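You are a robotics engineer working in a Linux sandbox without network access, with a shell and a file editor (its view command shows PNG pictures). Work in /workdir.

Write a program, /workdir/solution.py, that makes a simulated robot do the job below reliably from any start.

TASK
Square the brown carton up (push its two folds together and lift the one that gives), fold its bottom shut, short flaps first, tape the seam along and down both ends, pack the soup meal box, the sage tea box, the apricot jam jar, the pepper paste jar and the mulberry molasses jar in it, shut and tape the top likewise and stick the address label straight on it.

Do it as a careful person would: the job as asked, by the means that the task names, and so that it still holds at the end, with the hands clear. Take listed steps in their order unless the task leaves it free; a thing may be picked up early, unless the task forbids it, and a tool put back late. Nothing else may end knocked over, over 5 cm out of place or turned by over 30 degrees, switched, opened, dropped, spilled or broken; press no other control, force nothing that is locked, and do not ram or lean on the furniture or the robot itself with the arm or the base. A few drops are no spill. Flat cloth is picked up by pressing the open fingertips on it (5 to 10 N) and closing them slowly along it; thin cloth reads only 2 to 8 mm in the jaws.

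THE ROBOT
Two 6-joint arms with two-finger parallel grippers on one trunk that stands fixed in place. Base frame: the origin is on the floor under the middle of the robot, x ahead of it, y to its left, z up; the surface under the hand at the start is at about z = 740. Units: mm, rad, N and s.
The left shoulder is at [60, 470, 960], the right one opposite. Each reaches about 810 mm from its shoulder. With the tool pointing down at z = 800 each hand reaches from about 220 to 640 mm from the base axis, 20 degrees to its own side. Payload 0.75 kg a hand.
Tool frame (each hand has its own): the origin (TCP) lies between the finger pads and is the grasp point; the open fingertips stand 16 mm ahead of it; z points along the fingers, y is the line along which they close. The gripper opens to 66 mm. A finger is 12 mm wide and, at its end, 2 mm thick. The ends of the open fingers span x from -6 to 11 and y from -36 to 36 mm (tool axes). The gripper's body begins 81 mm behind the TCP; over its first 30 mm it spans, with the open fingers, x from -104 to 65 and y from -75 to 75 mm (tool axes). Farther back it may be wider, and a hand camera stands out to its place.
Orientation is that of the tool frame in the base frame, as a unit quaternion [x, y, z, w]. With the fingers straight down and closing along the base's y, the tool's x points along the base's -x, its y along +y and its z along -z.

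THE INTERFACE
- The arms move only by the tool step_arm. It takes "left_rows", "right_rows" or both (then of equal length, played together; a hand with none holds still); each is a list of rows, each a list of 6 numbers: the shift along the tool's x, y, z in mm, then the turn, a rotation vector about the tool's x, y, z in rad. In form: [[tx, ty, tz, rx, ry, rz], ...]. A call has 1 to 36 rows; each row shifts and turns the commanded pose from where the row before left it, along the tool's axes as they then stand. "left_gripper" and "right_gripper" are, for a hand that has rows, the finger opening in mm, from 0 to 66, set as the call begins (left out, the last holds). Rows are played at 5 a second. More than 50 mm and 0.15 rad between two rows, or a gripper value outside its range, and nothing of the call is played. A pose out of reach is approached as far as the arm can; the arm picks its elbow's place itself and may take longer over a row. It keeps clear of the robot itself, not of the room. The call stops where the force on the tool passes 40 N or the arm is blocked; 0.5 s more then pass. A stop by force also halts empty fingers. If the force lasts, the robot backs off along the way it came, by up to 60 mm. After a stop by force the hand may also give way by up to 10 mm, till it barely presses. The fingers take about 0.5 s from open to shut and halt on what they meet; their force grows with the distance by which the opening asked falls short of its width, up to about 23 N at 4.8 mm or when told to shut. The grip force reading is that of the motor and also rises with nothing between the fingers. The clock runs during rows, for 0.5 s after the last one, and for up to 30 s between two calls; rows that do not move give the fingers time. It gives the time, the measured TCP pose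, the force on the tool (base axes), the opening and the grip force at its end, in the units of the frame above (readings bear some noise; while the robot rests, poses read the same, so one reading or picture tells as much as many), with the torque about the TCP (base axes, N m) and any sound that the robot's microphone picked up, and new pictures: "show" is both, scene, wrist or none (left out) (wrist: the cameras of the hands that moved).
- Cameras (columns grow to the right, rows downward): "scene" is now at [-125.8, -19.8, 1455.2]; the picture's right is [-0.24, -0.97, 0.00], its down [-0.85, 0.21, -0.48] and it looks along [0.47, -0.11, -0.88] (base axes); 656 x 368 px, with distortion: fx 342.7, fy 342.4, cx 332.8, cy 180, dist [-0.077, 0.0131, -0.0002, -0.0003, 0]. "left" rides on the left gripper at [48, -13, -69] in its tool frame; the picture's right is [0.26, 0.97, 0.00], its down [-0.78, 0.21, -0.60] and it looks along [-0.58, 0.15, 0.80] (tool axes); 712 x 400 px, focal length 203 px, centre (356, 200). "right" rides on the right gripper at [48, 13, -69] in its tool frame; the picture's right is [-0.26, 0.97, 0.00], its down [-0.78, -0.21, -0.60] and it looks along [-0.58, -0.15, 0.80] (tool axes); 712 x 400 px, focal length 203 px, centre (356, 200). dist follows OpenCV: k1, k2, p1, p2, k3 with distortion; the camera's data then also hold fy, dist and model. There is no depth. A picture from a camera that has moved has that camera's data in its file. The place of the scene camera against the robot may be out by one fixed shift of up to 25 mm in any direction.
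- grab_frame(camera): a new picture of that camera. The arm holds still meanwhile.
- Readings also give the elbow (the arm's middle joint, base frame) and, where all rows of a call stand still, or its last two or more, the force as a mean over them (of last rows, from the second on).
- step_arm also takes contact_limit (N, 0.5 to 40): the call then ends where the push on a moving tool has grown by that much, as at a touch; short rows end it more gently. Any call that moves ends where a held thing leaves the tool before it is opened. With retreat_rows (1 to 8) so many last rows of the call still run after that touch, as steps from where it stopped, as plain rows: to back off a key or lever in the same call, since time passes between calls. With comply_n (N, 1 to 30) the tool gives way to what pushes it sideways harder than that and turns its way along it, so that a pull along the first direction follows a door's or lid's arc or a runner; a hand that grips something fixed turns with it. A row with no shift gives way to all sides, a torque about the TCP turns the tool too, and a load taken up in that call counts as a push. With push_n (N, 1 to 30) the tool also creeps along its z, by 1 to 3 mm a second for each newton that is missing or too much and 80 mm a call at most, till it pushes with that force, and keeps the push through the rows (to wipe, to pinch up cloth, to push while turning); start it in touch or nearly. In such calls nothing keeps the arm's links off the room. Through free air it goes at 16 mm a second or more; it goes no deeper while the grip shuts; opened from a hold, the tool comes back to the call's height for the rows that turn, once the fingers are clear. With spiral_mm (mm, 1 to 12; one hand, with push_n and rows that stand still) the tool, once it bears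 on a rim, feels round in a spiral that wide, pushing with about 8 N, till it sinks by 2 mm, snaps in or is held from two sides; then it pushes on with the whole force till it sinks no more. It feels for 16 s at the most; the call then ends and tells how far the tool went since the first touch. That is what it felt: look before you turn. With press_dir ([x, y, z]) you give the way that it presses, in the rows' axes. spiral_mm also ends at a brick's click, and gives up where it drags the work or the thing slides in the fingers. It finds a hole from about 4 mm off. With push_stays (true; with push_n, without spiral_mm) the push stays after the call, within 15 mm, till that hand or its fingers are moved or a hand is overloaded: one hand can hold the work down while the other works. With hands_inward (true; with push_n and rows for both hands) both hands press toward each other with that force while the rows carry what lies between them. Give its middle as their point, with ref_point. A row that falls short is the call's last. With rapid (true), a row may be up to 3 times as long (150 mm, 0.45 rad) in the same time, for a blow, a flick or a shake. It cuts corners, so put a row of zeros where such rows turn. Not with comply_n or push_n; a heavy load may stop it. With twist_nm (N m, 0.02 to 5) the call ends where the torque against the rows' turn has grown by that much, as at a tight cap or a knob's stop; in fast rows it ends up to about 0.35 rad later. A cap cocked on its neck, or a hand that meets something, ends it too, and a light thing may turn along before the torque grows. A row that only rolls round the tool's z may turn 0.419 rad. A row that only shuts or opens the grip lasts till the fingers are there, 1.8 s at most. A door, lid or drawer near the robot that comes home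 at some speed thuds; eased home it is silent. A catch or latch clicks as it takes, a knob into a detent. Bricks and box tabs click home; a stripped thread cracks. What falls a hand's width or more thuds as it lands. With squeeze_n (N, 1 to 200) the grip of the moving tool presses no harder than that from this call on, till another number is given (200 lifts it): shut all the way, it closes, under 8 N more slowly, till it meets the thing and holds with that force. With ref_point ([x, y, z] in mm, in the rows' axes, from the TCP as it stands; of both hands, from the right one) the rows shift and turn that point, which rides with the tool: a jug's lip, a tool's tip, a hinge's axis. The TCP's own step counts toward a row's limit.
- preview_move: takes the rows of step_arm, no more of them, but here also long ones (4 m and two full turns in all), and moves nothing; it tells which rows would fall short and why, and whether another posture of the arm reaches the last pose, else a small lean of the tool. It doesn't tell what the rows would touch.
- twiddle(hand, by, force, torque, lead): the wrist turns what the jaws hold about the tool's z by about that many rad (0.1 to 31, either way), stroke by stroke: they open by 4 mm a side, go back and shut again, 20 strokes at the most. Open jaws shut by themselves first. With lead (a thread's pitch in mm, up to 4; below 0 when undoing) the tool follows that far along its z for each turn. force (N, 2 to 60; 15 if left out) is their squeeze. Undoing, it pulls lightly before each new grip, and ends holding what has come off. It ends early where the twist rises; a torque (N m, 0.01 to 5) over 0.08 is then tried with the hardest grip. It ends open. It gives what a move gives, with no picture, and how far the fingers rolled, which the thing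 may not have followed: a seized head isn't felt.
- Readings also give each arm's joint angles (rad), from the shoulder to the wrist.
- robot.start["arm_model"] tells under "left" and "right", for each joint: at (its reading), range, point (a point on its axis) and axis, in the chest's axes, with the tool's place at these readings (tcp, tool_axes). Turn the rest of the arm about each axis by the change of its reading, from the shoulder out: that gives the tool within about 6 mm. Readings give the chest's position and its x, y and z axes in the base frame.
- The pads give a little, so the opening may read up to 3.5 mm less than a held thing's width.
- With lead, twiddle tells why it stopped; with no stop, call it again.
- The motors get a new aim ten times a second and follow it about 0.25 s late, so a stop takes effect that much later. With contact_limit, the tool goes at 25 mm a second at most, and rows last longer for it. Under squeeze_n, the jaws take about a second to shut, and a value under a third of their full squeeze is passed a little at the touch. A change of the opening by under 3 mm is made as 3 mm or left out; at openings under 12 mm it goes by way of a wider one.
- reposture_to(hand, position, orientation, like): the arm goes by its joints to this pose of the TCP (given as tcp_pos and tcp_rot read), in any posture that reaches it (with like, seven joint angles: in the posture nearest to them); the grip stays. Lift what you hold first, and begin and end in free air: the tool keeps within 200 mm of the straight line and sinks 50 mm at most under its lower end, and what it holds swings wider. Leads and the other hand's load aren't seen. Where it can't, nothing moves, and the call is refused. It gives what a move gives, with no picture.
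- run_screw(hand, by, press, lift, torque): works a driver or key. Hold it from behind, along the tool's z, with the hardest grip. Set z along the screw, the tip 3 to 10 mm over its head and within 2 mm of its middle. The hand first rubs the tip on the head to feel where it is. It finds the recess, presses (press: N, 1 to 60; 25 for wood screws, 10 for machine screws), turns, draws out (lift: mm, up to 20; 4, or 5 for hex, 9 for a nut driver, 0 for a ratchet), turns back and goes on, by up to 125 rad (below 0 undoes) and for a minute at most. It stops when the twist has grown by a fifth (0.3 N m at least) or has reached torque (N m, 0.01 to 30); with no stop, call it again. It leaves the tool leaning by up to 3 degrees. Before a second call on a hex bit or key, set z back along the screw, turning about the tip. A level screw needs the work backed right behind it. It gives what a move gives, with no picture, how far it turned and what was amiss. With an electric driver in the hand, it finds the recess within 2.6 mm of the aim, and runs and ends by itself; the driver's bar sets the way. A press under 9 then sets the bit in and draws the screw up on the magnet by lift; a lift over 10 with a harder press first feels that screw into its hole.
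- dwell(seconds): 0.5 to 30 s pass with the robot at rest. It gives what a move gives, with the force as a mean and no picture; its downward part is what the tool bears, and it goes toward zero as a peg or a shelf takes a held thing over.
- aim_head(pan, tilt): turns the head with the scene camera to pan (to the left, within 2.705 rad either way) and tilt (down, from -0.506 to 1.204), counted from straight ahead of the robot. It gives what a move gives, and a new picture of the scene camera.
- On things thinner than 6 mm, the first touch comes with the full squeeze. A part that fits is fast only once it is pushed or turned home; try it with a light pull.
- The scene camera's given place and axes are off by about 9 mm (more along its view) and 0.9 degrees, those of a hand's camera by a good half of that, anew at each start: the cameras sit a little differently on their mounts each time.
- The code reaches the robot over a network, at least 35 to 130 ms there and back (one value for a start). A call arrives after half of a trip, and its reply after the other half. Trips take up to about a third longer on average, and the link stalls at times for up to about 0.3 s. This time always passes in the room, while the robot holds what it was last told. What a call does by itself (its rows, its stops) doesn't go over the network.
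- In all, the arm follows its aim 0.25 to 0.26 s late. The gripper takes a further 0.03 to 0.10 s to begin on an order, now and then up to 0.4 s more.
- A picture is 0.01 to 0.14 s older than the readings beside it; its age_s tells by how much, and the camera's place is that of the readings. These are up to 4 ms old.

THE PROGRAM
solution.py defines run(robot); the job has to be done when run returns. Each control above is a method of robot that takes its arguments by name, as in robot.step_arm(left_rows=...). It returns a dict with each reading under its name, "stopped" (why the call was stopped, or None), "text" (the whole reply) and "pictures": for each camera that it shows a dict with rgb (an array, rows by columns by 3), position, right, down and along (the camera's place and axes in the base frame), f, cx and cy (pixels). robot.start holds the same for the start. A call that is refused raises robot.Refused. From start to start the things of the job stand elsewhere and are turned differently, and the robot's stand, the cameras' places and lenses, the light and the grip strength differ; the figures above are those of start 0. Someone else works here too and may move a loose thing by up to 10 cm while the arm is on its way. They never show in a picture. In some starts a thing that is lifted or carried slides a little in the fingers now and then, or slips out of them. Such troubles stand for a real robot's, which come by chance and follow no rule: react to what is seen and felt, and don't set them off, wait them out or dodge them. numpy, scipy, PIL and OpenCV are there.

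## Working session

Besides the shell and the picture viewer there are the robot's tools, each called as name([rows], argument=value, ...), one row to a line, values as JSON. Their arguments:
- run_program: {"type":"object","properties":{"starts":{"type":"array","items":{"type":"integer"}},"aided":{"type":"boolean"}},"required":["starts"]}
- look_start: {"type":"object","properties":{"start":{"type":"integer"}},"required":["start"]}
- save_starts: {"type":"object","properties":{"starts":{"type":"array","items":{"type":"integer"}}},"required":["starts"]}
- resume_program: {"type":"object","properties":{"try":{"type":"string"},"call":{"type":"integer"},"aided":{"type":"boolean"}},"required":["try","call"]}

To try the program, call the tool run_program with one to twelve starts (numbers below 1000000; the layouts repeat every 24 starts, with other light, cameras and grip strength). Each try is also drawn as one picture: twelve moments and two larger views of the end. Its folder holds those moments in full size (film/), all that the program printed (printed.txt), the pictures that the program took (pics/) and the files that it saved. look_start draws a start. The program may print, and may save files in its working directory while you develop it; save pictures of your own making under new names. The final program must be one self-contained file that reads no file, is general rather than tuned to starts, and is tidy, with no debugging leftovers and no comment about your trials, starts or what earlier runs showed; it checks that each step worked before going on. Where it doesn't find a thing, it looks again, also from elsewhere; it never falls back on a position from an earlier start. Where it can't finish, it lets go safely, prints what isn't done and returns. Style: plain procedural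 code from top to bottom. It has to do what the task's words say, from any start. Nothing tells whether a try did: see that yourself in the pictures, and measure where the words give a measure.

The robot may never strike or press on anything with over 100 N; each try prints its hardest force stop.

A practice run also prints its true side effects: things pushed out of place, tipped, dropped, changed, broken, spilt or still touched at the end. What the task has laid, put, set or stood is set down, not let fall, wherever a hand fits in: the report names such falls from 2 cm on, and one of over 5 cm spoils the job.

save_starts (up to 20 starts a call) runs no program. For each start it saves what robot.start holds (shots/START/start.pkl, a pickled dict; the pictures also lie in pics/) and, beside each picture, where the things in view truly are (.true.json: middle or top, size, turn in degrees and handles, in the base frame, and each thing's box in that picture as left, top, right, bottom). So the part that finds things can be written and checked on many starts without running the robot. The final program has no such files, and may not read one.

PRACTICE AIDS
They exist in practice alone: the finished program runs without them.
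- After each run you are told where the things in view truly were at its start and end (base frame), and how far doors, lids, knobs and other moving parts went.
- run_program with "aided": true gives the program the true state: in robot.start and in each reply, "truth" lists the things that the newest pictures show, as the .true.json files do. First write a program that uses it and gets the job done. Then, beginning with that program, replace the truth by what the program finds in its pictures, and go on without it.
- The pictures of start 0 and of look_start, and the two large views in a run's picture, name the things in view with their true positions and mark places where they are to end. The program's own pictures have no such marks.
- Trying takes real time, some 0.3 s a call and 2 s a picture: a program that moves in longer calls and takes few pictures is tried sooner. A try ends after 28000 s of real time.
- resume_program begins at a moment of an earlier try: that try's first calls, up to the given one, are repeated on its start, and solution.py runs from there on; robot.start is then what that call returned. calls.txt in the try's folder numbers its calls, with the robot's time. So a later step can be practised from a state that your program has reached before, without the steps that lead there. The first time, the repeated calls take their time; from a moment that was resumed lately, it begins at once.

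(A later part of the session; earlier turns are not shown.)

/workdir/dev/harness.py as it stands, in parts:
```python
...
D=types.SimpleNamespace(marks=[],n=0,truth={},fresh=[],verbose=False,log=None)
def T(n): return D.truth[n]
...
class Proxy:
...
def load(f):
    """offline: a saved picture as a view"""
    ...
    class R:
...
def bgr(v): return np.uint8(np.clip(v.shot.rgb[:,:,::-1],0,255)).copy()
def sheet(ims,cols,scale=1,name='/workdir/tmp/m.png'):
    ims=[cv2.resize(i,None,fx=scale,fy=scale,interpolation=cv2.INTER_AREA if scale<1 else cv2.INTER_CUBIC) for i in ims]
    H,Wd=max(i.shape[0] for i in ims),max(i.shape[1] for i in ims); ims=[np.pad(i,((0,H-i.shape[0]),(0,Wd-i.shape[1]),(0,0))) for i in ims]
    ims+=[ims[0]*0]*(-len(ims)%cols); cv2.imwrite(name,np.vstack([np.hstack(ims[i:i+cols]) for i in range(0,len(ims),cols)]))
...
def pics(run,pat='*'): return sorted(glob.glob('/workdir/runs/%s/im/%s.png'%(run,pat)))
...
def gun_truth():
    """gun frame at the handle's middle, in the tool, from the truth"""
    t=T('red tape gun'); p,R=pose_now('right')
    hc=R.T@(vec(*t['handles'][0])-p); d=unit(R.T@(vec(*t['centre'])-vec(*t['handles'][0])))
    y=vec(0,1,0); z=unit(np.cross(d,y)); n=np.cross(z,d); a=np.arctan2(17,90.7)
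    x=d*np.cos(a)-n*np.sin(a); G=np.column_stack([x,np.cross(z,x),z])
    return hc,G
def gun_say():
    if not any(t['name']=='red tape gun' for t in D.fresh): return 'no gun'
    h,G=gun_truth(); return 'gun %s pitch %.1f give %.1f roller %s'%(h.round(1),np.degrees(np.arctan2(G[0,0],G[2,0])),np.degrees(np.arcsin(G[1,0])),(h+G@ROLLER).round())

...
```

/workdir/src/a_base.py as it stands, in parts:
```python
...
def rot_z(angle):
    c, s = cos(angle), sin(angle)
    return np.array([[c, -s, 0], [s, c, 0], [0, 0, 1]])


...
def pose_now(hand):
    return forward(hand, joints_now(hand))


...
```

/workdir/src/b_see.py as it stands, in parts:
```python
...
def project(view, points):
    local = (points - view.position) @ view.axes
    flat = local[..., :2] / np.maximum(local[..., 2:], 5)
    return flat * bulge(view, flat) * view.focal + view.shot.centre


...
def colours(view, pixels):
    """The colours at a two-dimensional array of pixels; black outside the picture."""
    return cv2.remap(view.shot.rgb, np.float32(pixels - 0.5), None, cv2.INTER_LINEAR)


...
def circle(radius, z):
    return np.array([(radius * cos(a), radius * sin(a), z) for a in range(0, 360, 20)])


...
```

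```bash
cd /workdir; cat tmp/mg.py; echo ------; cat tmp/ro.py; echo -----; cat tmp/ro2.py; echo; cat src/z_run.py; cat src/f_close.py
```

```text
import sys; sys.path.insert(0,'/workdir/dev')
from harness import *
D.log=open('/dev/null','w')
ims=[]
for d in sorted(glob.glob('/workdir/runs/1[0-9][0-9]*')):
    if not os.path.exists(d+'/log.txt') or int(d[14:17])<int(sys.argv[1]): continue
    for n in re.findall(r'#(\d+) measure_gun.look',open(d+'/log.txt').read()):
        f=d+'/im/%03dr.png'%int(n)
        if not os.path.exists(f): continue
        v=load(f); state.load={'right':0}
        m.go=lambda *a,**k:None
        res=[]; _fit=fit
        def spy(model,*a,**k):
            r=_fit(model,*a,**k); res.append((r,model)); return r
        m.fit=spy
        try: measure_gun()
        except Trouble: pass
        (fg,sh),model=max(res,key=lambda r:r[0][1])
        print(d[14:],n,[(r[0][0].round(1).tolist(),round(r[0][1],2)) for r in res],gun_say())
        im=bgr(v)
        for _,faces,_ in model(fg): dots(im,v,faces)
        ims.append(im)
sheet(ims[-6:],3,0.75)
------
import sys; sys.path.insert(0,'/workdir/dev')
from harness import *
D.log=open('/dev/null','w')
rim=BOTTOM_RIM
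parts = ((prism(circle(55, -24), 48) + vec(126, 24.5, 0), TAPE), (prism(circle(36, -26), 2) + vec(126, 24.5, 0), RED),
         (prism(oblong((-50, 60), (-10.5, 10.5), -14), 28), RED))
def seat(x, z, pitch, lean): return vec(x, 0, z), rot_y(pitch - 90) @ rot_z(lean)
ims=[]
for run in sys.argv[1:]:
  last=(-9,3,24,0); out=[]
  fs=pics(run+'*','*r')
  for f in fs[2:-2]:
    n=int(os.path.basename(f)[:-5])
    s=max(g for g in pics(run+'*','*s') if int(os.path.basename(g)[:-5])<n)
    load(s)
    if not any(t['name']=='red tape gun' for t in D.fresh): continue
    state.carton=vec(350,-180,0); c=true_carton(); state.carton=c; h,G=gun_truth(); p,R=pose_now('right'); Z=rot_z(c[2]); o=Z.T@(p+R@(h+G@ROLLER)-vec(*c[:2],rim))
    far=[t['now'] for t in D.truth.values() if t['name'].endswith('back bottom flap')][0]
    v=load(f); position,tool=pose_now('right')
    def model(fg):
        middle, axes = seat(*fg)
        return [(v, position + (middle + faces @ axes.T) @ tool.T, colour) for faces, colour in parts]
    fg,sh=fit(model,last,(2.5,6,6,6),(10,6,4,3))
    mid,ax=seat(*fg); roller=position+tool@(mid+ax@ROLLER)
    faces=carton_faces(rim,(90,90,far,90),OPEN,0)
    cf,sh2=fit(lambda g:[(v,placed(faces,g[0],g[1],c[2]),CARD)],c[:2],(10,10),(14,9,5,3))
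    e=Z.T@(roller-vec(*cf,rim))
    print(run,n,'u%4.0f true x%3.0f | est x%3.0f err %3.0f | gun %s %.2f (true x%.0f p%.0f) roller err %s | carton err %s %.2f'%(-o[1],o[0],e[0],e[0]-o[0],fg.round(),sh,h[0],np.degrees(np.arctan2(G[0,0],G[2,0])),(roller-p-R@(h+G@ROLLER)).round(),(cf-c[:2]).round(),sh2))
-----
import sys; sys.path.insert(0,'/workdir/dev')
from harness import *
D.log=open('/dev/null','w')
parts = ((prism(circle(55, -24), 48) + vec(126, 24.5, 0), TAPE), (prism(circle(36, -26), 2) + vec(126, 24.5, 0), RED),
         (prism(oblong((-50, 60), (-10.5, 10.5), -14), 28), RED))
def seat(x, z, pitch, lean): return vec(x, 0, z), rot_y(pitch - 90) @ rot_z(lean)
ims=[]
for run,n in (('136',283),('136',322),('135',228),('134',236),('130_start3',227),('123',574)):
    f=pics(run+'*','%dr'%n)[0]; v=load(f); position,tool=pose_now('right')
    def model(fg):
        middle, axes = seat(*fg)
        return [(v, position + (middle + faces @ axes.T) @ tool.T, colour) for faces, colour in parts]
    fg,sh=fit(model,(-9,3,22,0),(2.5,6,6,6),(10,6,4,3))
    im=cv2.resize(bgr(v),None,fx=2,fy=2,interpolation=cv2.INTER_CUBIC)
    for (vv,faces,col) in model(fg):
        b,px,o=outline(v,faces)
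        for u in px: cv2.circle(im,tuple(np.int32(u*2)),1,(0,255,255),-1)
        for u in find_edges(v,faces,col,6).pixels: cv2.circle(im,tuple(np.int32(u*2)),2,(255,255,0),-1)
    ims.append(im[:,520:1000]); print(fg,state.errors['right'][6:])
sheet(ims,6,0.62)



# ---------------------------------------------------------------- the job

def start_up(robot):
    state.robot, state.reply, state.places, state.gains = robot, robot.start, {}, {}
    state.sounds = ''
    state.things = {'unknown': block((450, 0), 0, (250, 900), TABLE + 80), 'stand': block((100, 0), 0, (100, 700), 835)}
    state.errors = {'scene': np.zeros(7), 'left': np.zeros(12), 'right': np.zeros(12)}
    state.aim, state.order, state.senses, state.trim, state.load = {}, {}, {}, {}, {}
    for hand in SIDE:
        state.aim[hand], state.order[hand], state.load[hand] = pose_now(hand), pose_reading(hand), NO_LOAD
        state.senses[hand], state.trim[hand] = np.zeros(6), np.zeros(6)


def get_ready():
    park('left', 'right')
    call('aim_head', pan=-0.25, tilt=0.93)


def stand_bottom_up():
    stand_up(BOTTOM_RIM, max(345, state.table_front + 92), -198)


def stand_top_up():
    stand_up(TOP_RIM, max(348, state.table_front + 92), -22)


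def let_go():
    """Put down what the hands hold and take them clear."""
    for hand in SIDE:
        try:
            if hand == 'right' and 'tape gun' in state.places and 'tape gun' not in state.things:
                go(hand, raised(pose_now(hand), 120), step=15)
                put_gun_back()
            elif state.load[hand][0]:
                go(hand, raised(pose_now(hand), TABLE + 20 - pose_now(hand)[0][2]), step=5, contact_limit=8)
        except (Trouble, state.robot.Refused) as trouble:
            print(f'The {hand} hand could not put down what it holds: {trouble}.')
        state.load[hand] = NO_LOAD
        call('step_arm', **{hand + '_rows': [[0] * 6] * 3 + [[0, 0, -20, 0, 0, 0]] * 4, hand + '_gripper': 66})


# What a step is there for, the step, and its arguments.
JOB = [
    ('find the things', get_ready), ('find the things', calibrate), ('find the things', survey),
    ('make room for the carton', clear_goods),
    ('square the carton up', square_up), ('square the carton up', stand_bottom_up),
    ('fold the bottom shut', fold_shut, BOTTOM_RIM), ('tape the bottom', tape, BOTTOM_RIM),
    ('turn the carton over', turn_over), ('turn the carton over', stand_top_up), ('spread the top flaps', spread_flaps),
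    *((f'pack the {name}', pack, name) for name in GOODS),
    ('shut the top', push_carton, 'left', -180, SPREAD), ('shut the top', fold_shut, TOP_RIM),
    ('tape the top', tape, TOP_RIM), ('stick the label on', stick_label)]


def run(robot):
    start_up(robot)
    for done, (_, step, *arguments) in enumerate(JOB):
        try:
            step(*arguments)
        except (Trouble, robot.Refused) as trouble:
            let_go()
            print(f'Stopped: {trouble}. Not done:', ', '.join(dict.fromkeys(aim for aim, *_ in JOB[done:])) + '.')
            return
    print('The carton is taped at both ends, packed and labelled.')


# ---------------------------------------------------------------- folding the flaps

NEAR, LEFT, FAR, RIGHT = range(4)
SPREAD, FOLDED = vec(-55, -55, -55, -55), vec(52, 88, 52, 88)


def flap_aim(hand, rim, side, angle, radius, axes, off=6, force=0, shift=(0, 0, 0), tip=TIP):
    """A hand's aim with a fingertip off a flap's outer face, this far from the hinge, pushing inward."""
    frame, outward, up = rot_z(state.carton[2]), rot_z(180 - 90 * side)[:, 0], vec(0, 0, 1)
    hinge = rim * up + (112 * outward - 3.5 * up if side in (LEFT, RIGHT) else 77 * outward)
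    normal = cos(angle) * outward + sin(angle) * up
    point = hinge + radius * (cos(angle) * up - sin(angle) * outward) + off * normal + shift
    return pressing(hand, tip_at(placed(point, *state.carton), frame @ axes, tip), -force * frame @ normal, tip)


def spread_flaps():
    """Bend the top flaps outward, pair by pair, to make room for the hand."""
    _, angles = locate_carton(TOP_RIM, loose=10)
    for sides, last, force in (({'left': LEFT, 'right': RIGHT}, -102, 3), ({'left': NEAR, 'right': FAR}, -90, 6)):
        def aim(hand, angle, push=0, height=0):
            return raised(flap_aim(hand, TOP_RIM, sides[hand], angle, 56, facing(-90 * SIDE[hand], 28), -4, -push), height)

        def both(*stages, **options):
            move({hand: [aim(hand, *stage) for stage in stages] for hand in SIDE}, **options)

        first = max(angles[side] for side in sides.values()) + 20
        for hand in SIDE:
            travel(hand, aim(hand, first, 0, 70))
            set_grip(hand, 0)
        both((first,), step=15); peek()
        both((first - 15,), *((angle, force) for angle in np.linspace(first - 30, last, 8)), step=9); peek()
        both((-70,), (-45,), (-20,), (0, 0, 70), step=15)
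    park('left', 'right')
    locate_carton(TOP_RIM, SPREAD, loose=10)


def short_aim(hand, rim, angle, off=6, force=0, x=-48, roll=0, width=66):
    """A hand's aim with one finger on the short flap at its end; as it rolls, the other comes over the near flap."""
    s, radius = SIDE[hand], np.interp(angle, (-50, 0, 50, 95), (60, 66, 66, 36)) + 0.3 * max(0, off - 8)
    return flap_aim(hand, rim, LEFT if hand == 'left' else RIGHT, angle, radius, facing(-90 * s, 60 + roll / 12, -s * roll),
                    off, force, (x, 0, 0), (0, s * width / 2, 16))


def fold_short_flaps(rim, angles):
    """Fold the short flaps with one finger each, and with the other fingers the near flap, which pins them."""
    def both(*stages, **options):
        if move({hand: [short_aim(hand, rim, first[hand] + part * (95 - first[hand]), *rest) for part, *rest in stages]
                 for hand in SIDE}, **options):
            raise Trouble('the short flaps do not go down')

    first = {'left': angles[LEFT], 'right': angles[RIGHT]}
    for hand in SIDE:
        travel(hand, raised(short_aim(hand, rim, first[hand], 45), 40))
        set_grip(hand, 66)
    both((0, 45), (0, 8), *((part, 6, min(5, 7 * part)) for part in np.linspace(0.1, 1, 10)), step=9); peek()
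    both(*((1, 5, 4, x, roll, 50) for x, roll in ((-47, 15), (-46, 45), (-43, 70), (-40, 90))), grip=50); peek()
    for x, width in ((-36, 36), (-34, 26)):
        both((1, 5, 4, x, 90, width), grip=width, step=3, wait=2); peek()


def leave_short_flap(hand, rim):
    go(hand, short_aim(hand, rim, 95, 7, 0, -34, 90, 40), grip=40, step=5, wait=2)
    go(hand, [shifted(state.aim[hand], vec(0, SIDE[hand] * out, up)) for out, up in ((50, 6), (100, 90))], step=12)


def long_aim(hand, rim, angle, off=6, force=0):
    """The left hand's aim on the near flap, or the right hand's on the far one."""
    side = NEAR if hand == 'left' else FAR
    radius = np.interp(angle, (30, 90), (60, 48)) + 0.6 * max(0, off - 8)
    askew = np.interp(angle, (-50, 0), (-61, -50)) - np.interp(state.carton[0], (345, 410), (0, 18)) * (side == FAR)
    return flap_aim(hand, rim, side, angle, radius, facing(90 * side + askew, 48), off, force, (0, 40 * (side == NEAR), 0))


def bend_long_flaps(rim, angles, last, force):
    """Push long flaps inward from these angles, given as {hand: angle}."""
    for hand, first in angles.items():
        travel(hand, raised(long_aim(hand, rim, first, 35), 50))
        set_grip(hand, 0)
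    move({hand: [long_aim(hand, rim, first, off) for off in (35, 8)] for hand, first in angles.items()}, step=12)
    if move({hand: [long_aim(hand, rim, angle, 6, min(force, 6)) for angle in np.linspace(first, last, 10)[1:]]
             + [long_aim(hand, rim, last, 6, force)] for hand, first in angles.items()}, step=9):
        raise Trouble('the long flaps do not go down')


def leave_long_flaps(rim, angle):
    """Let the long flaps spring back by easing off from this angle."""
    move({hand: [long_aim(hand, rim, angle - less, off) for less, off in ((20, 6), (40, 8), (55, 25))] for hand in SIDE}, step=12)
    move({hand: raised(state.aim[hand], 50) for hand in SIDE})
    park('left', 'right')


def fold_shut(rim):
    """Fold the short flaps and then the long ones, which spring back half way."""
    angles = OPEN
    if rim == TOP_RIM:
        _, angles = locate_carton(rim, SPREAD, loose=10)
        bend_long_flaps(rim, {'left': angles[NEAR], 'right': angles[FAR]}, 7, 2)
        leave_long_flaps(rim, 7)
        angles = angles * (0, 1, 0, 1) - (14, 0, 20, 0)
    _, angles = locate_carton(rim, angles, loose=6)
    fold_short_flaps(rim, angles)
    leave_short_flap('right', rim); peek()
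    bend_long_flaps(rim, {'right': angles[FAR]}, 91, 14); peek()
    leave_short_flap('left', rim); peek()
    bend_long_flaps(rim, {'left': 30 + angles[NEAR]}, 91, 6); peek()
    call('dwell', seconds=30)
    leave_long_flaps(rim, 90)
    locate_carton(rim, FOLDED)
```

```bash
cd /workdir; ls runs | tail -12; python3 tmp/ro.py 134 135 136 2>&1 | cut -c1-200; for r in 134 135 136; do echo $r; cat runs/$r*/printed.txt | cut -c1-150; done
```

```text
130_start2
130_start3
130_start4
131_start4
132_start4
133_start1
133_start2
133_start4
133_start5
134_start1
135_start2
136_start5
134 232 u-138 true x  7 | est x  5 err  -2 | gun [-8.  5. 27. -1.] 0.36 (true x-9 p27) roller err [-2. -1.  1.] | carton err [-1. -9.] 0.62
134 236 u-123 true x  9 | est x 34 err  25 | gun [-6. 13. 20.  2.] 0.11 (true x-9 p27) roller err [ 23. -21.  -3.] | carton err [-1. -9.] 0.58
134 240 u-123 true x  9 | est x 16 err   7 | gun [-6.  6. 24.  3.] 0.15 (true x-8 p26) roller err [  6. -15.   2.] | carton err [-1. -9.] 0.66
134 245 u-104 true x 10 | est x  9 err  -1 | gun [-7.  8. 27. -0.] 0.38 (true x-8 p27) roller err [-2. -6. -1.] | carton err [-2. -8.] 0.88
134 249 u -95 true x  8 | est x  6 err  -2 | gun [-7.  8. 27.  2.] 0.30 (true x-8 p26) roller err [-4. -3.  0.] | carton err [-2. -8.] 0.75
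134 254 u 101 true x 13 | est x 36 err  24 | gun [-7. 11. 21.  1.] 0.07 (true x-10 p26) roller err [ 16. -19. -14.] | carton err [-7. -9.] 0.49
134 259 u 100 true x 12 | est x 20 err   7 | gun [-7.  6. 24.  3.] 0.10 (true x-10 p26) roller err [ -0. -15.  -7.] | carton err [-7. -9.] 0.58
134 263 u 138 true x 15 | est x 17 err   2 | gun [-8. 11. 26. -1.] 0.50 (true x-10 p26) roller err [-6. -2. -2.] | carton err [-8. -9.] 0.32
134 267 u 130 true x 20 | est x 23 err   3 | gun [-7. 11. 24. -6.] 0.48 (true x-10 p24) roller err [-3. -2. -3.] | carton err [-6. -8.] 0.36
134 271 u 130 true x 20 | est x 19 err  -1 | gun [-8. 10. 25. -6.] 0.53 (true x-10 p24) roller err [-7. -3. -3.] | carton err [-6. -7.] 0.36
134 275 u 129 true x 16 | est x 11 err  -5 | gun [-9.  9. 26. -6.] 0.52 (true x-10 p24) roller err [-11.  -4.  -1.] | carton err [-6. -7.] 0.32
134 279 u 130 true x 17 | est x 13 err  -4 | gun [-9. 10. 26. -6.] 0.51 (true x-10 p24) roller err [-10.  -3.  -1.] | carton err [-6. -7.] 0.29
135 228 u-144 true x 10 | est x  0 err -10 | gun [-3.  3. 26. -0.] 0.53 (true x-4 p23) roller err [-12.  -8.   2.] | carton err [ -2. -10.] 0.73
135 232 u-124 true x 12 | est x  8 err  -4 | gun [-4.  4. 25.  4.] 0.14 (true x-5 p24) roller err [ -8. -15.   2.] | carton err [ -4. -12.] 0.58
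135 236 u-124 true x 10 | est x -7 err -17 | gun [-6. -4. 28.  4.] 0.27 (true x-4 p24) roller err [-21. -16.  11.] | carton err [ -4. -12.] 0.65
135 241 u-103 true x 18 | est x 15 err  -3 | gun [-1.  7. 24.  0.] 0.59 (true x-3 p23) roller err [-8. -6. -0.] | carton err [ -4. -11.] 0.72
135 245 u -99 true x 13 | est x  9 err  -4 | gun [-2.  5. 25.  2.] 0.53 (true x-4 p23) roller err [-9. -7.  1.] | carton err [ -4. -10.] 0.68
135 250 u 100 true x  9 | est x 10 err   0 | gun [-2.  6. 26.  7.] 0.50 (true x-6 p25) roller err [-11.  -3.   1.] | carton err [-11. -11.] 0.54
135 255 u  96 true x  9 | est x 10 err   1 | gun [-2.  5. 26.  6.] 0.50 (true x-6 p25) roller err [-11.  -6.   0.] | carton err [-12. -12.] 0.54
135 259 u 135 true x 14 | est x 21 err   7 | gun [-5.  4. 24. -1.] 0.36 (true x-6 p24) roller err [ -5. -10.   0.] | carton err [-12. -12.] 0.36
135 263 u 128 true x 16 | est x  8 err  -8 | gun [-10.   0.  27.  -5.] 0.18 (true x-7 p24) roller err [-19. -11.   8.] | carton err [-10. -11.] 0.38
135 267 u 128 true x 16 | est x  4 err -12 | gun [-7.  7. 29. -6.] 0.32 (true x-7 p24) roller err [-22.  -7.   2.] | carton err [-10. -10.] 0.28
135 271 u 127 true x 14 | est x-23 err -36 | gun [-12.   2.  35.  -3.] 0.32 (true x-6 p23) roller err [-47.  -9.  13.] | carton err [-11. -10.] 0.31
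136 283 u-137 true x 10 | est x  7 err  -3 | gun [-6.  2. 20. -1.] 0.37 (true x-9 p20) roller err [-2. -2.  1.] | carton err [ 2. -5.] 0.72
136 287 u-123 true x 14 | est x 11 err  -3 | gun [-7.  3. 20.  3.] 0.14 (true x-8 p20) roller err [ -1. -15.   2.] | carton err [ 2. -5.] 0.60
136 291 u-124 true x 15 | est x  8 err  -7 | gun [-7.  8. 22.  5.] 0.12 (true x-7 p21) roller err [ -5. -12.   1.] | carton err [ 2. -5.] 0.60
136 295 u-122 true x  8 | est x  3 err  -5 | gun [-7.  9. 22.  4.] 0.10 (true x-7 p21) roller err [ -3. -13.   2.] | carton err [ 2. -6.] 0.55
136 299 u-123 true x 11 | est x -4 err -15 | gun [-9.  5. 24.  3.] 0.14 (true x-6 p21) roller err [-14. -15.   7.] | carton err [ 2. -6.] 0.59
136 304 u-100 true x 12 | est x-12 err -24 | gun [-8.  4. 27.  0.] 0.21 (true x-7 p22) roller err [-22.  -1.  11.] | carton err [ 1. -6.] 0.67
136 308 u-110 true x 16 | est x -2 err -18 | gun [-7. -2. 23.  4.] 0.21 (true x-7 p20) roller err [-16. -15.   9.] | carton err [ 2. -5.] 0.68
136 313 u  96 true x 16 | est x  2 err -14 | gun [-6.  1. 22.  6.] 0.23 (true x-8 p19) roller err [-17. -11.   1.] | carton err [-4. -7.] 0.43
136 318 u  96 true x 15 | est x  1 err -14 | gun [-6.  1. 23.  6.] 0.32 (true x-8 p19) roller err [-18.  -8.   3.] | carton err [-3. -7.] 0.44
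136 322 u 145 true x 12 | est x-10 err -22 | gun [-10.   2.  25.  -1.] 0.45 (true x-8 p19) roller err [-26.  -7.   6.] | carton err [-3. -7.] 0.25
136 326 u 131 true x 18 | est x -3 err -21 | gun [-11.   3.  25.  -7.] 0.33 (true x-7 p18) roller err [-25.  -6.   6.] | carton err [-3. -7.] 0.33
136 330 u 131 true x 12 | est x -5 err -17 | gun [-10.   5.  24.  -8.] 0.35 (true x-8 p18) roller err [-21.  -4.   4.] | carton err [-3. -7.] 0.26
136 334 u 131 true x 14 | est x -2 err -16 | gun [-9.  5. 23. -8.] 0.34 (true x-7 p18) roller err [-19.  -1.   5.] | carton err [-3. -7.] 0.28
134
#230  u-138 z-42 x7 (thinks 3) lean10 tilt1 give1 pitch27 bB52 bT1
#234 rip u-123 z-44 x9 (thinks 5) lean8 tilt1 give-6 pitch27 bB52
#238 rip u-123 z-8 x9 (thinks 4) lean12 tilt1 give-6 pitch26 bB52 bT2
#243  u-104 z19 x10 (thinks 7) lean27 tilt1 give-0 pitch27 bB87
#247 rip u-95 z16 x8 (thinks 3) lean24 tilt1 give-2 pitch26 bB90 bT1
#252 rip u101 z15 x13 (thinks 2) lean45 tilt1 give-6 pitch26 bB90
#257  u100 z15 x12 (thinks 1) lean45 tilt1 give-6 pitch26 bB90
#261 rip u138 z-16 x15 (thinks 4) lean55 tilt2 give1 pitch26 bB90
#265  u130 z-17 x20 (thinks 2) lean55 tilt3 give6 pitch24 bB90
#269  u130 z-50 x20 (thinks 2) lean55 tilt4 give6 pitch24 bB90
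#273  u129 z-49 x16 (thinks -1) lean47 tilt3 give6 pitch24 bB90
#277 snap u130 z-50 x17 (thinks -0) lean41 tilt4 give6 pitch24 bB90
#281  u227 z70 x15 (thinks -1) lean19 tilt3 give6 pitch24 bB90
False
gun 221 probe 303
135
#226  u-144 z-45 x10 (thinks 2) lean11 tilt3 give-0 pitch23 bB51
#230 rip u-124 z-45 x12 (thinks 5) lean8 tilt3 give-6 pitch24 bB51
#234 rip u-124 z-9 x10 (thinks 5) lean12 tilt2 give-6 pitch24 bB51
#239  u-103 z18 x18 (thinks 9) lean27 tilt3 give-0 pitch23 bB89
#243  u-99 z16 x13 (thinks 4) lean25 tilt3 give-2 pitch23 bB90
#248 rip, rip u100 z14 x9 (thinks 1) lean44 tilt1 give-6 pitch25 bB90
#253  u96 z15 x9 (thinks 1) lean45 tilt1 give-6 pitch25 bB90
#257  u135 z-16 x14 (thinks 4) lean54 tilt2 give1 pitch24 bB90
#261 rip u128 z-19 x16 (thinks 2) lean54 tilt3 give7 pitch24 bB90
#265  u128 z-54 x16 (thinks 4) lean54 tilt3 give7 pitch24 bB90
#269  u127 z-52 x14 (thinks -0) lean46 tilt3 give6 pitch23 bB90
#273 snap u128 z-52 x11 (thinks -0) lean41 tilt2 give7 pitch24 bB90
#277  u225 z69 x11 (thinks -0) lean18 tilt2 give7 pitch23 bB90
False
gun 217 probe 294
136
#281  u-137 z-44 x10 (thinks 4) lean10 tilt0 give0 pitch20 bB51
#285  u-123 z-45 x14 (thinks 6) lean8 tilt1 give-6 pitch20 bB51
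#289  u-124 z-48 x15 (thinks 10) lean9 tilt1 give-8 pitch21 bB51
#293 rip u-122 z-45 x8 (thinks 3) lean8 tilt1 give-7 pitch21 bB51
#297 rip u-123 z-13 x11 (thinks 5) lean12 tilt1 give-7 pitch21 bB51
#302 rip u-100 z16 x12 (thinks 10) lean26 tilt0 give0 pitch22 bB89
#306  u-110 z11 x16 (thinks 4) lean28 tilt1 give-7 pitch20 bB90
#311  u96 z15 x16 (thinks 0) lean46 tilt2 give-7 pitch19 bB90
#316  u96 z16 x15 (thinks 0) lean46 tilt2 give-7 pitch19 bB90
#320  u145 z-29 x12 (thinks -3) lean53 tilt1 give2 pitch19 bB90
#324  u131 z-25 x18 (thinks -1) lean53 tilt3 give8 pitch18 bB90
#328 rip u131 z-63 x12 (thinks -6) lean52 tilt2 give9 pitch18 bB90
#332  u131 z-60 x14 (thinks -6) lean44 tilt3 give9 pitch18 bB90
#336 snap u131 z-57 x12 (thinks -5) lean39 tilt2 give9 pitch19 bB90
#340  u228 z66 x11 (thinks -4) lean18 tilt2 give7 pitch19 bB90
False
gun 272 probe 352
```

```bash
cd /workdir; cat tmp/v.py; ls runs/134*/im | tr '\n' ' '; python3 tmp/v.py 134 3 2.2 220 500 20 260 230 243 247 252 261 269
```

```text
import sys; sys.path.insert(0,'/workdir/dev')
from harness import *
# v.py run cols scale x0 x1 y0 y1 n n n
a=sys.argv; cols,sc=int(a[2]),float(a[3]); x0,x1,y0,y1=map(int,a[4:8]); ims=[]
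for n in a[8:]:
    k=int(n.rstrip('slr')); f=min(pics(a[1]+'*','*'+('s' if n.isdigit() else n[-1])),key=lambda f:abs(int(os.path.basename(f)[:-5])-k)); n=os.path.basename(f)[:-4]; im=cv2.imread(f)
    im=im[y0:y1,x0:x1].copy() if f[-5]=='s' else cv2.resize(im,(x1-x0,y1-y0),interpolation=cv2.INTER_AREA)
    cv2.putText(im,n,(2,10),0,0.35,(255,255,255)); ims.append(im)
sheet(ims,cols,sc)
211r.pkl 211r.png 221r.pkl 221r.png 222s.pkl 222s.png 227s.pkl 227s.png 230s.pkl 230s.png 232r.pkl 232r.png 234s.pkl 234s.png 236r.pkl 236r.png 238s.pkl 238s.png 240r.pkl 240r.png 243s.pkl 243s.png 245r.pkl 245r.png 247s.pkl 247s.png 249r.pkl 249r.png 252s.pkl 252s.png 254r.pkl 254r.png 257s.pkl 257s.png 259r.pkl 259r.png 261s.pkl 261s.png 263r.pkl 263r.png 265s.pkl 265s.png 267r.pkl 267r.png 269s.pkl 269s.png 271r.pkl 271r.png 273s.pkl 273s.png 275r.pkl 275r.png 277s.pkl 277s.png 279r.pkl 279r.png 281s.pkl 281s.png 283r.pkl 283r.png 292s.pkl 292s.png 293s.pkl 293s.png 297l.pkl 297l.png 302r.pkl 302r.png 
```

View /workdir/tmp/m.png

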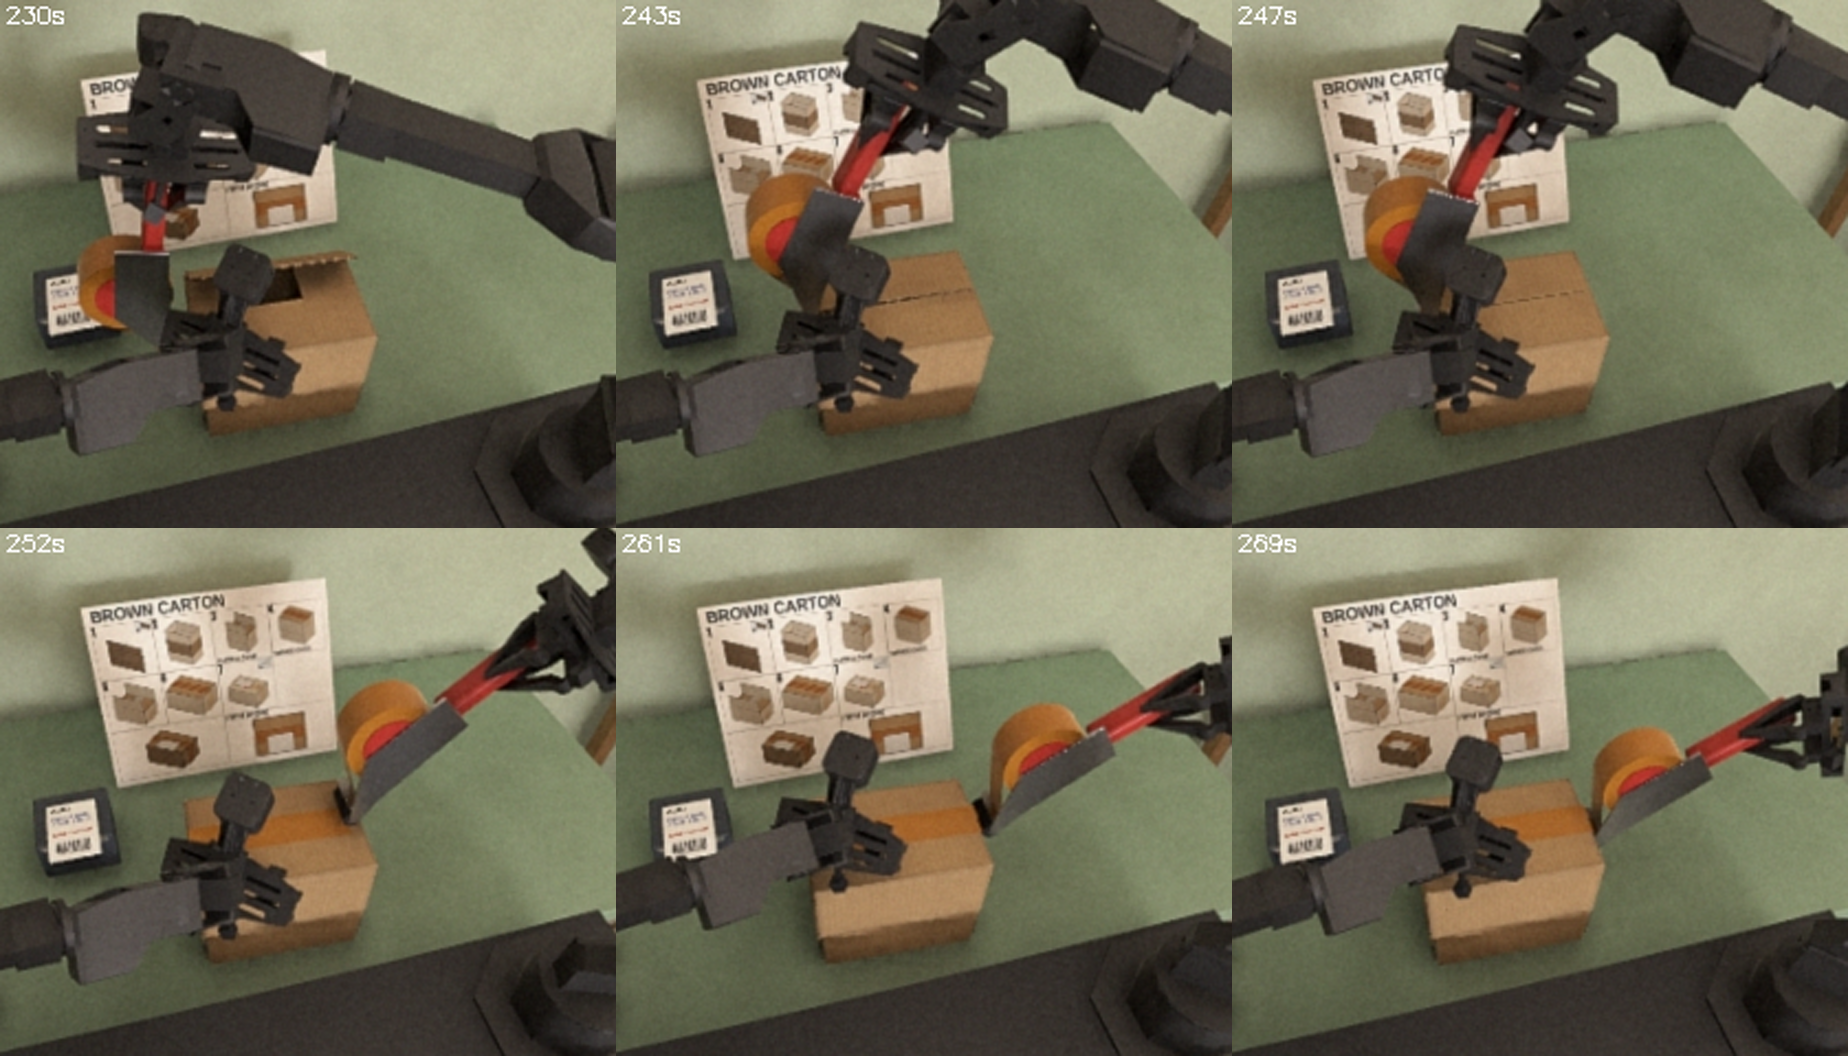

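```bash
cd /workdir; python3 -c "
import sys; sys.path.insert(0,'dev')
from harness import *
ims=[cv2.imread(pics(r+'*','%dr'%n)[0])[:,200:560] for r,n in (('134',221),('134',232),('134',245),('134',263),('130_start3',227),('136',283),('136',304),('136',322))]
sheet(ims,4,1.25)
"
```

```text
(no output)
```

View /workdir/tmp/m.png

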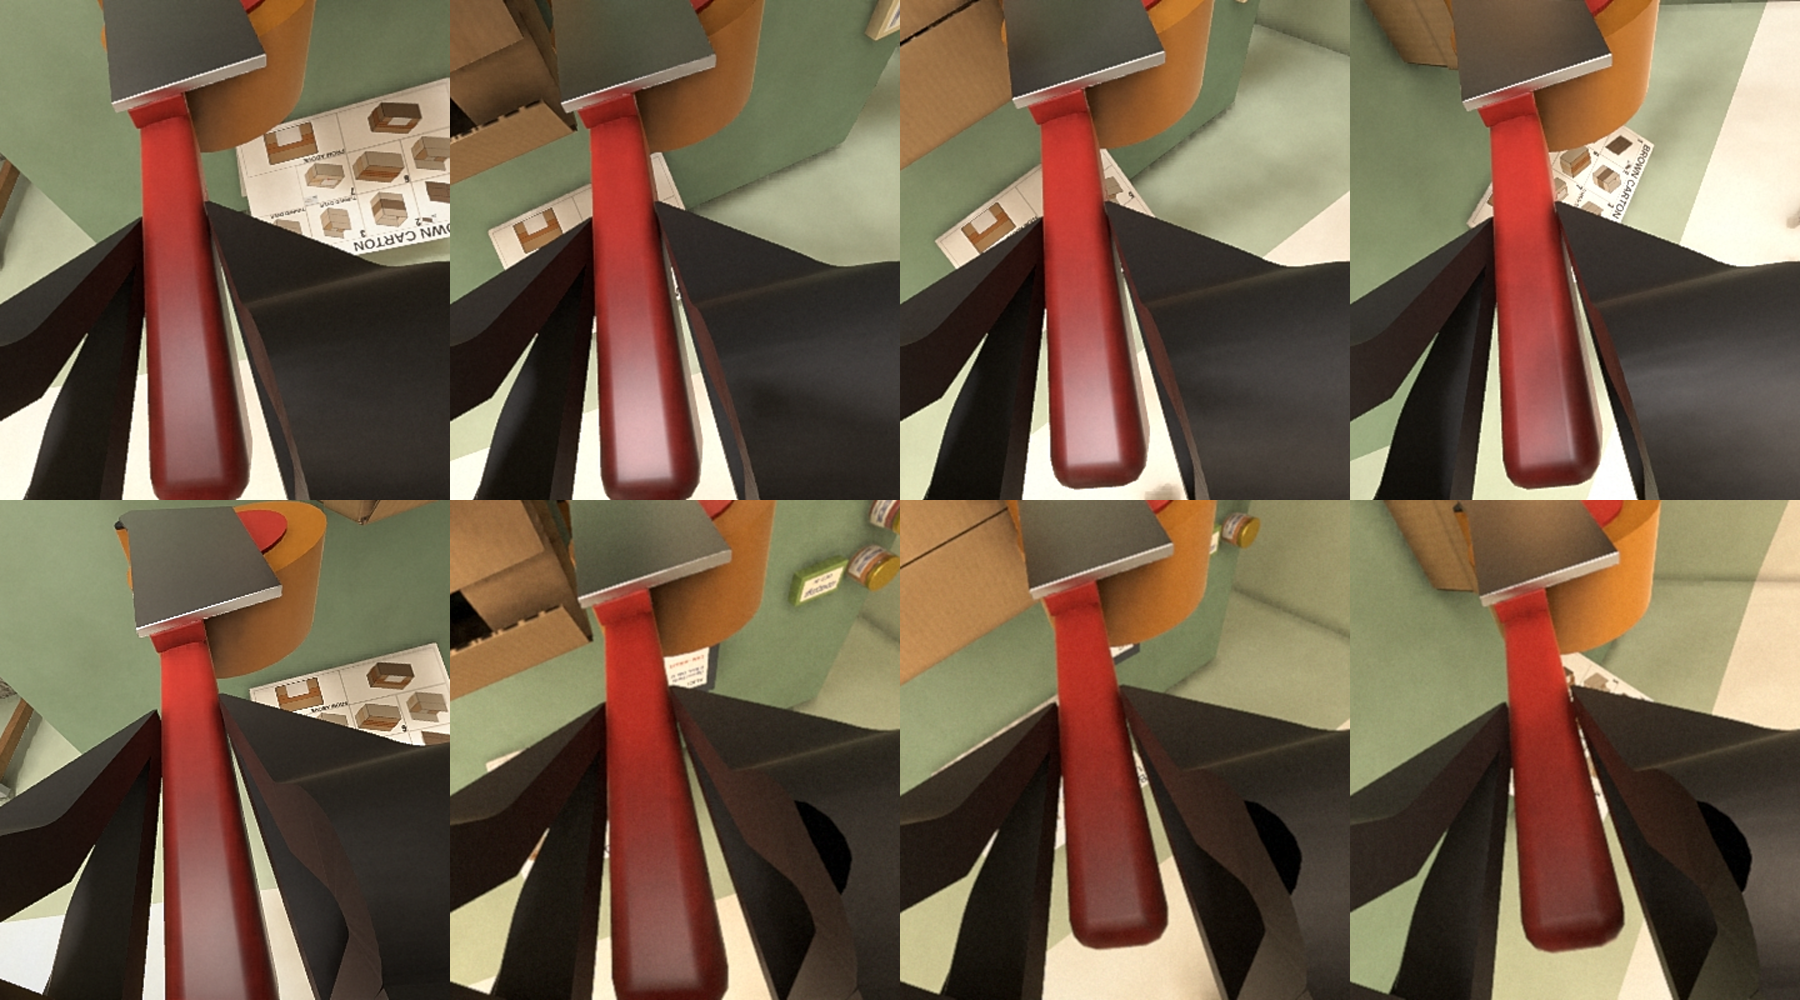

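```bash
cd /workdir; grep -n "gun\|GUN" src/c_survey.py; cat > tmp/g1.py <<'E'
import sys; sys.path.insert(0,'/workdir/dev')
from harness import *
D.log=open('/dev/null','w')
v=load(pics('134*','211r')[0]); t=T('red tape gun'); print(t)
h=vec(*t['handles'][0]); yaw=t['yaw']
ims=[]
for z in (-28,0,26,30):
    xs,ys=np.arange(-70,270,0.4),np.arange(100,-70,-0.4)
    P=np.stack(np.meshgrid(xs,ys,[z]),-1)[:,:,0]@rot_z(10).T+h
    im=np.uint8(np.clip(colours(v,project(v,P)),0,255))[:,:,::-1].copy()
    for x in range(-60,270,20): cv2.line(im,(int((x+70)/.4),0),(int((x+70)/.4),8),(255,255,255)); cv2.putText(im,str(x),(int((x+70)/.4)-8,20),0,0.35,(255,255,255))
    for y in range(-60,100,20): cv2.line(im,(0,int((100-y)/.4)),(8,int((100-y)/.4)),(255,255,255)); cv2.putText(im,str(y),(10,int((100-y)/.4)+4),0,0.35,(255,255,255))
    ims.append(im)
ims=[ims[2],bgr(v)]
sheet(ims,2,1)
E
python3 tmp/g1.py
```

```text
10:# The red parts of the lying tape gun about the middle of its handle.
11:GUN = np.concatenate([prism(oblong((-64, 65), (-12.5, 8.5), TABLE + 16), 27.5),
28:    return {'flat carton': (FLAT, CARD), 'tape gun': (GUN, RED), 'label': (LABEL, PAPER)}[name]
45:def find_gun(view):
48:    return measure(view, 'tape gun', guess) if score > 0.4 else None
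109:        middle, half, top = {'flat carton': ((0, -75), (128, 187), 14), 'tape gun': ((90, 17), (155, 63), 58),
138:    """Find the carton, the gun, the label and the goods."""
139:    finders = {'flat carton': find_flat_carton, 'tape gun': find_gun, 'label': find_label}
{'name': 'red tape gun', 'centre': [414.0, -506.0, 769.0], 'size': [307.0, 125.0, 58.0], 'yaw': 10.0, 'tilt': 0, 'foot_top_z': [740.0, 798.0], 'handles': [[325.0, -539.0, 769.0]]}
```

View /workdir/tmp/m.png

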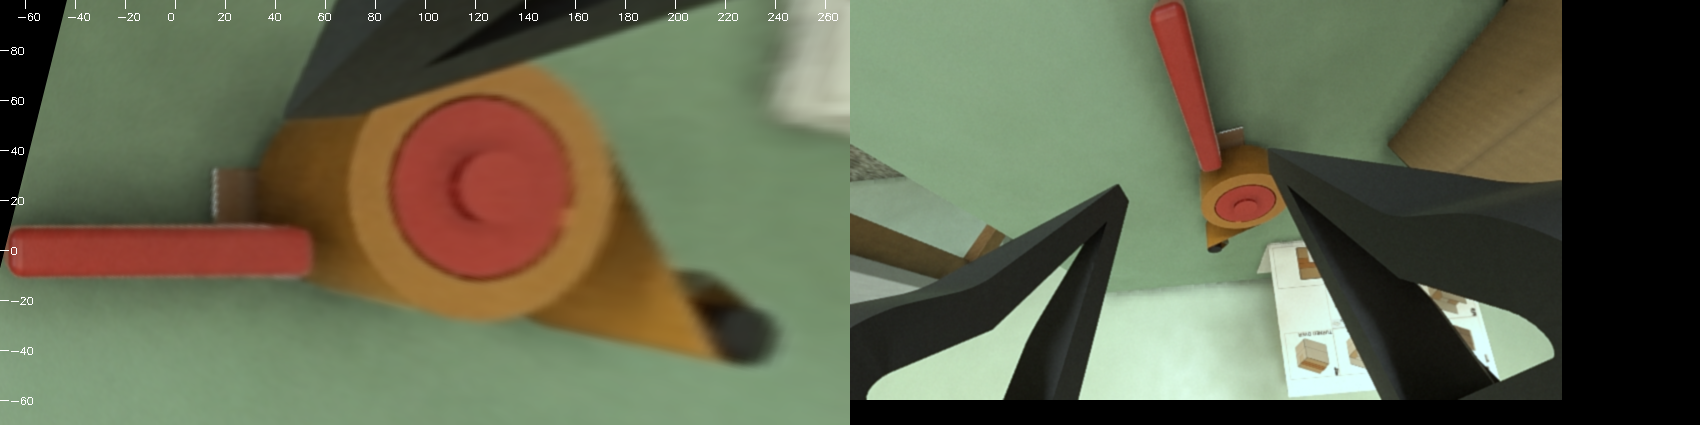

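```bash
cd /workdir; cat > tmp/g2.py <<'E'
import sys; sys.path.insert(0,'/workdir/dev')
from harness import *
D.log=open('/dev/null','w')
ims=[]
for run,n in (('134','252s'),('134','281s'),('130_start3','227r'),('135','277s')):
    v=load(pics(run+'*',n)[0]); h,G=gun_truth(); p,R=pose_now('right'); print(gun_say())
    xs,ys=np.arange(-70,270,0.4),np.arange(100,-70,-0.4)
    P=p+(h+np.stack(np.meshgrid(xs,ys,[-29]),-1)[:,:,0]@G.T)@R.T
    im=np.uint8(np.clip(colours(v,project(v,P)),0,255))[:,:,::-1].copy()
    for x in range(-60,270,20): cv2.line(im,(int((x+70)/.4),0),(int((x+70)/.4),8),(255,255,255)); cv2.putText(im,str(x),(int((x+70)/.4)-8,20),0,0.35,(255,255,255))
    for y in range(-60,100,20): cv2.line(im,(0,int((100-y)/.4)),(8,int((100-y)/.4)),(255,255,255)); cv2.putText(im,str(y),(10,int((100-y)/.4)+4),0,0.35,(255,255,255))
    for x in range(-60,270,20):
        for y in range(-60,100,20): cv2.circle(im,(int((x+70)/.4),int((100-y)/.4)),1,(255,255,0),-1)
    ims.append(im)
sheet(ims,2,1)
E
python3 tmp/g2.py
```

```text
gun [-10.    2.4   9.9] pitch 25.8 give 6.5 roller [ 92.  -5. 221.]
gun [-9.4  2.6 11.3] pitch 24.0 give -5.5 roller [ 83. -53. 219.]
gun [-17.3  -6.3   3.9] pitch 18.9 give -0.1 roller [ 58. -40. 223.]
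gun [-6.   6.6 11.8] pitch 23.1 give -6.6 roller [ 83. -53. 220.]
```

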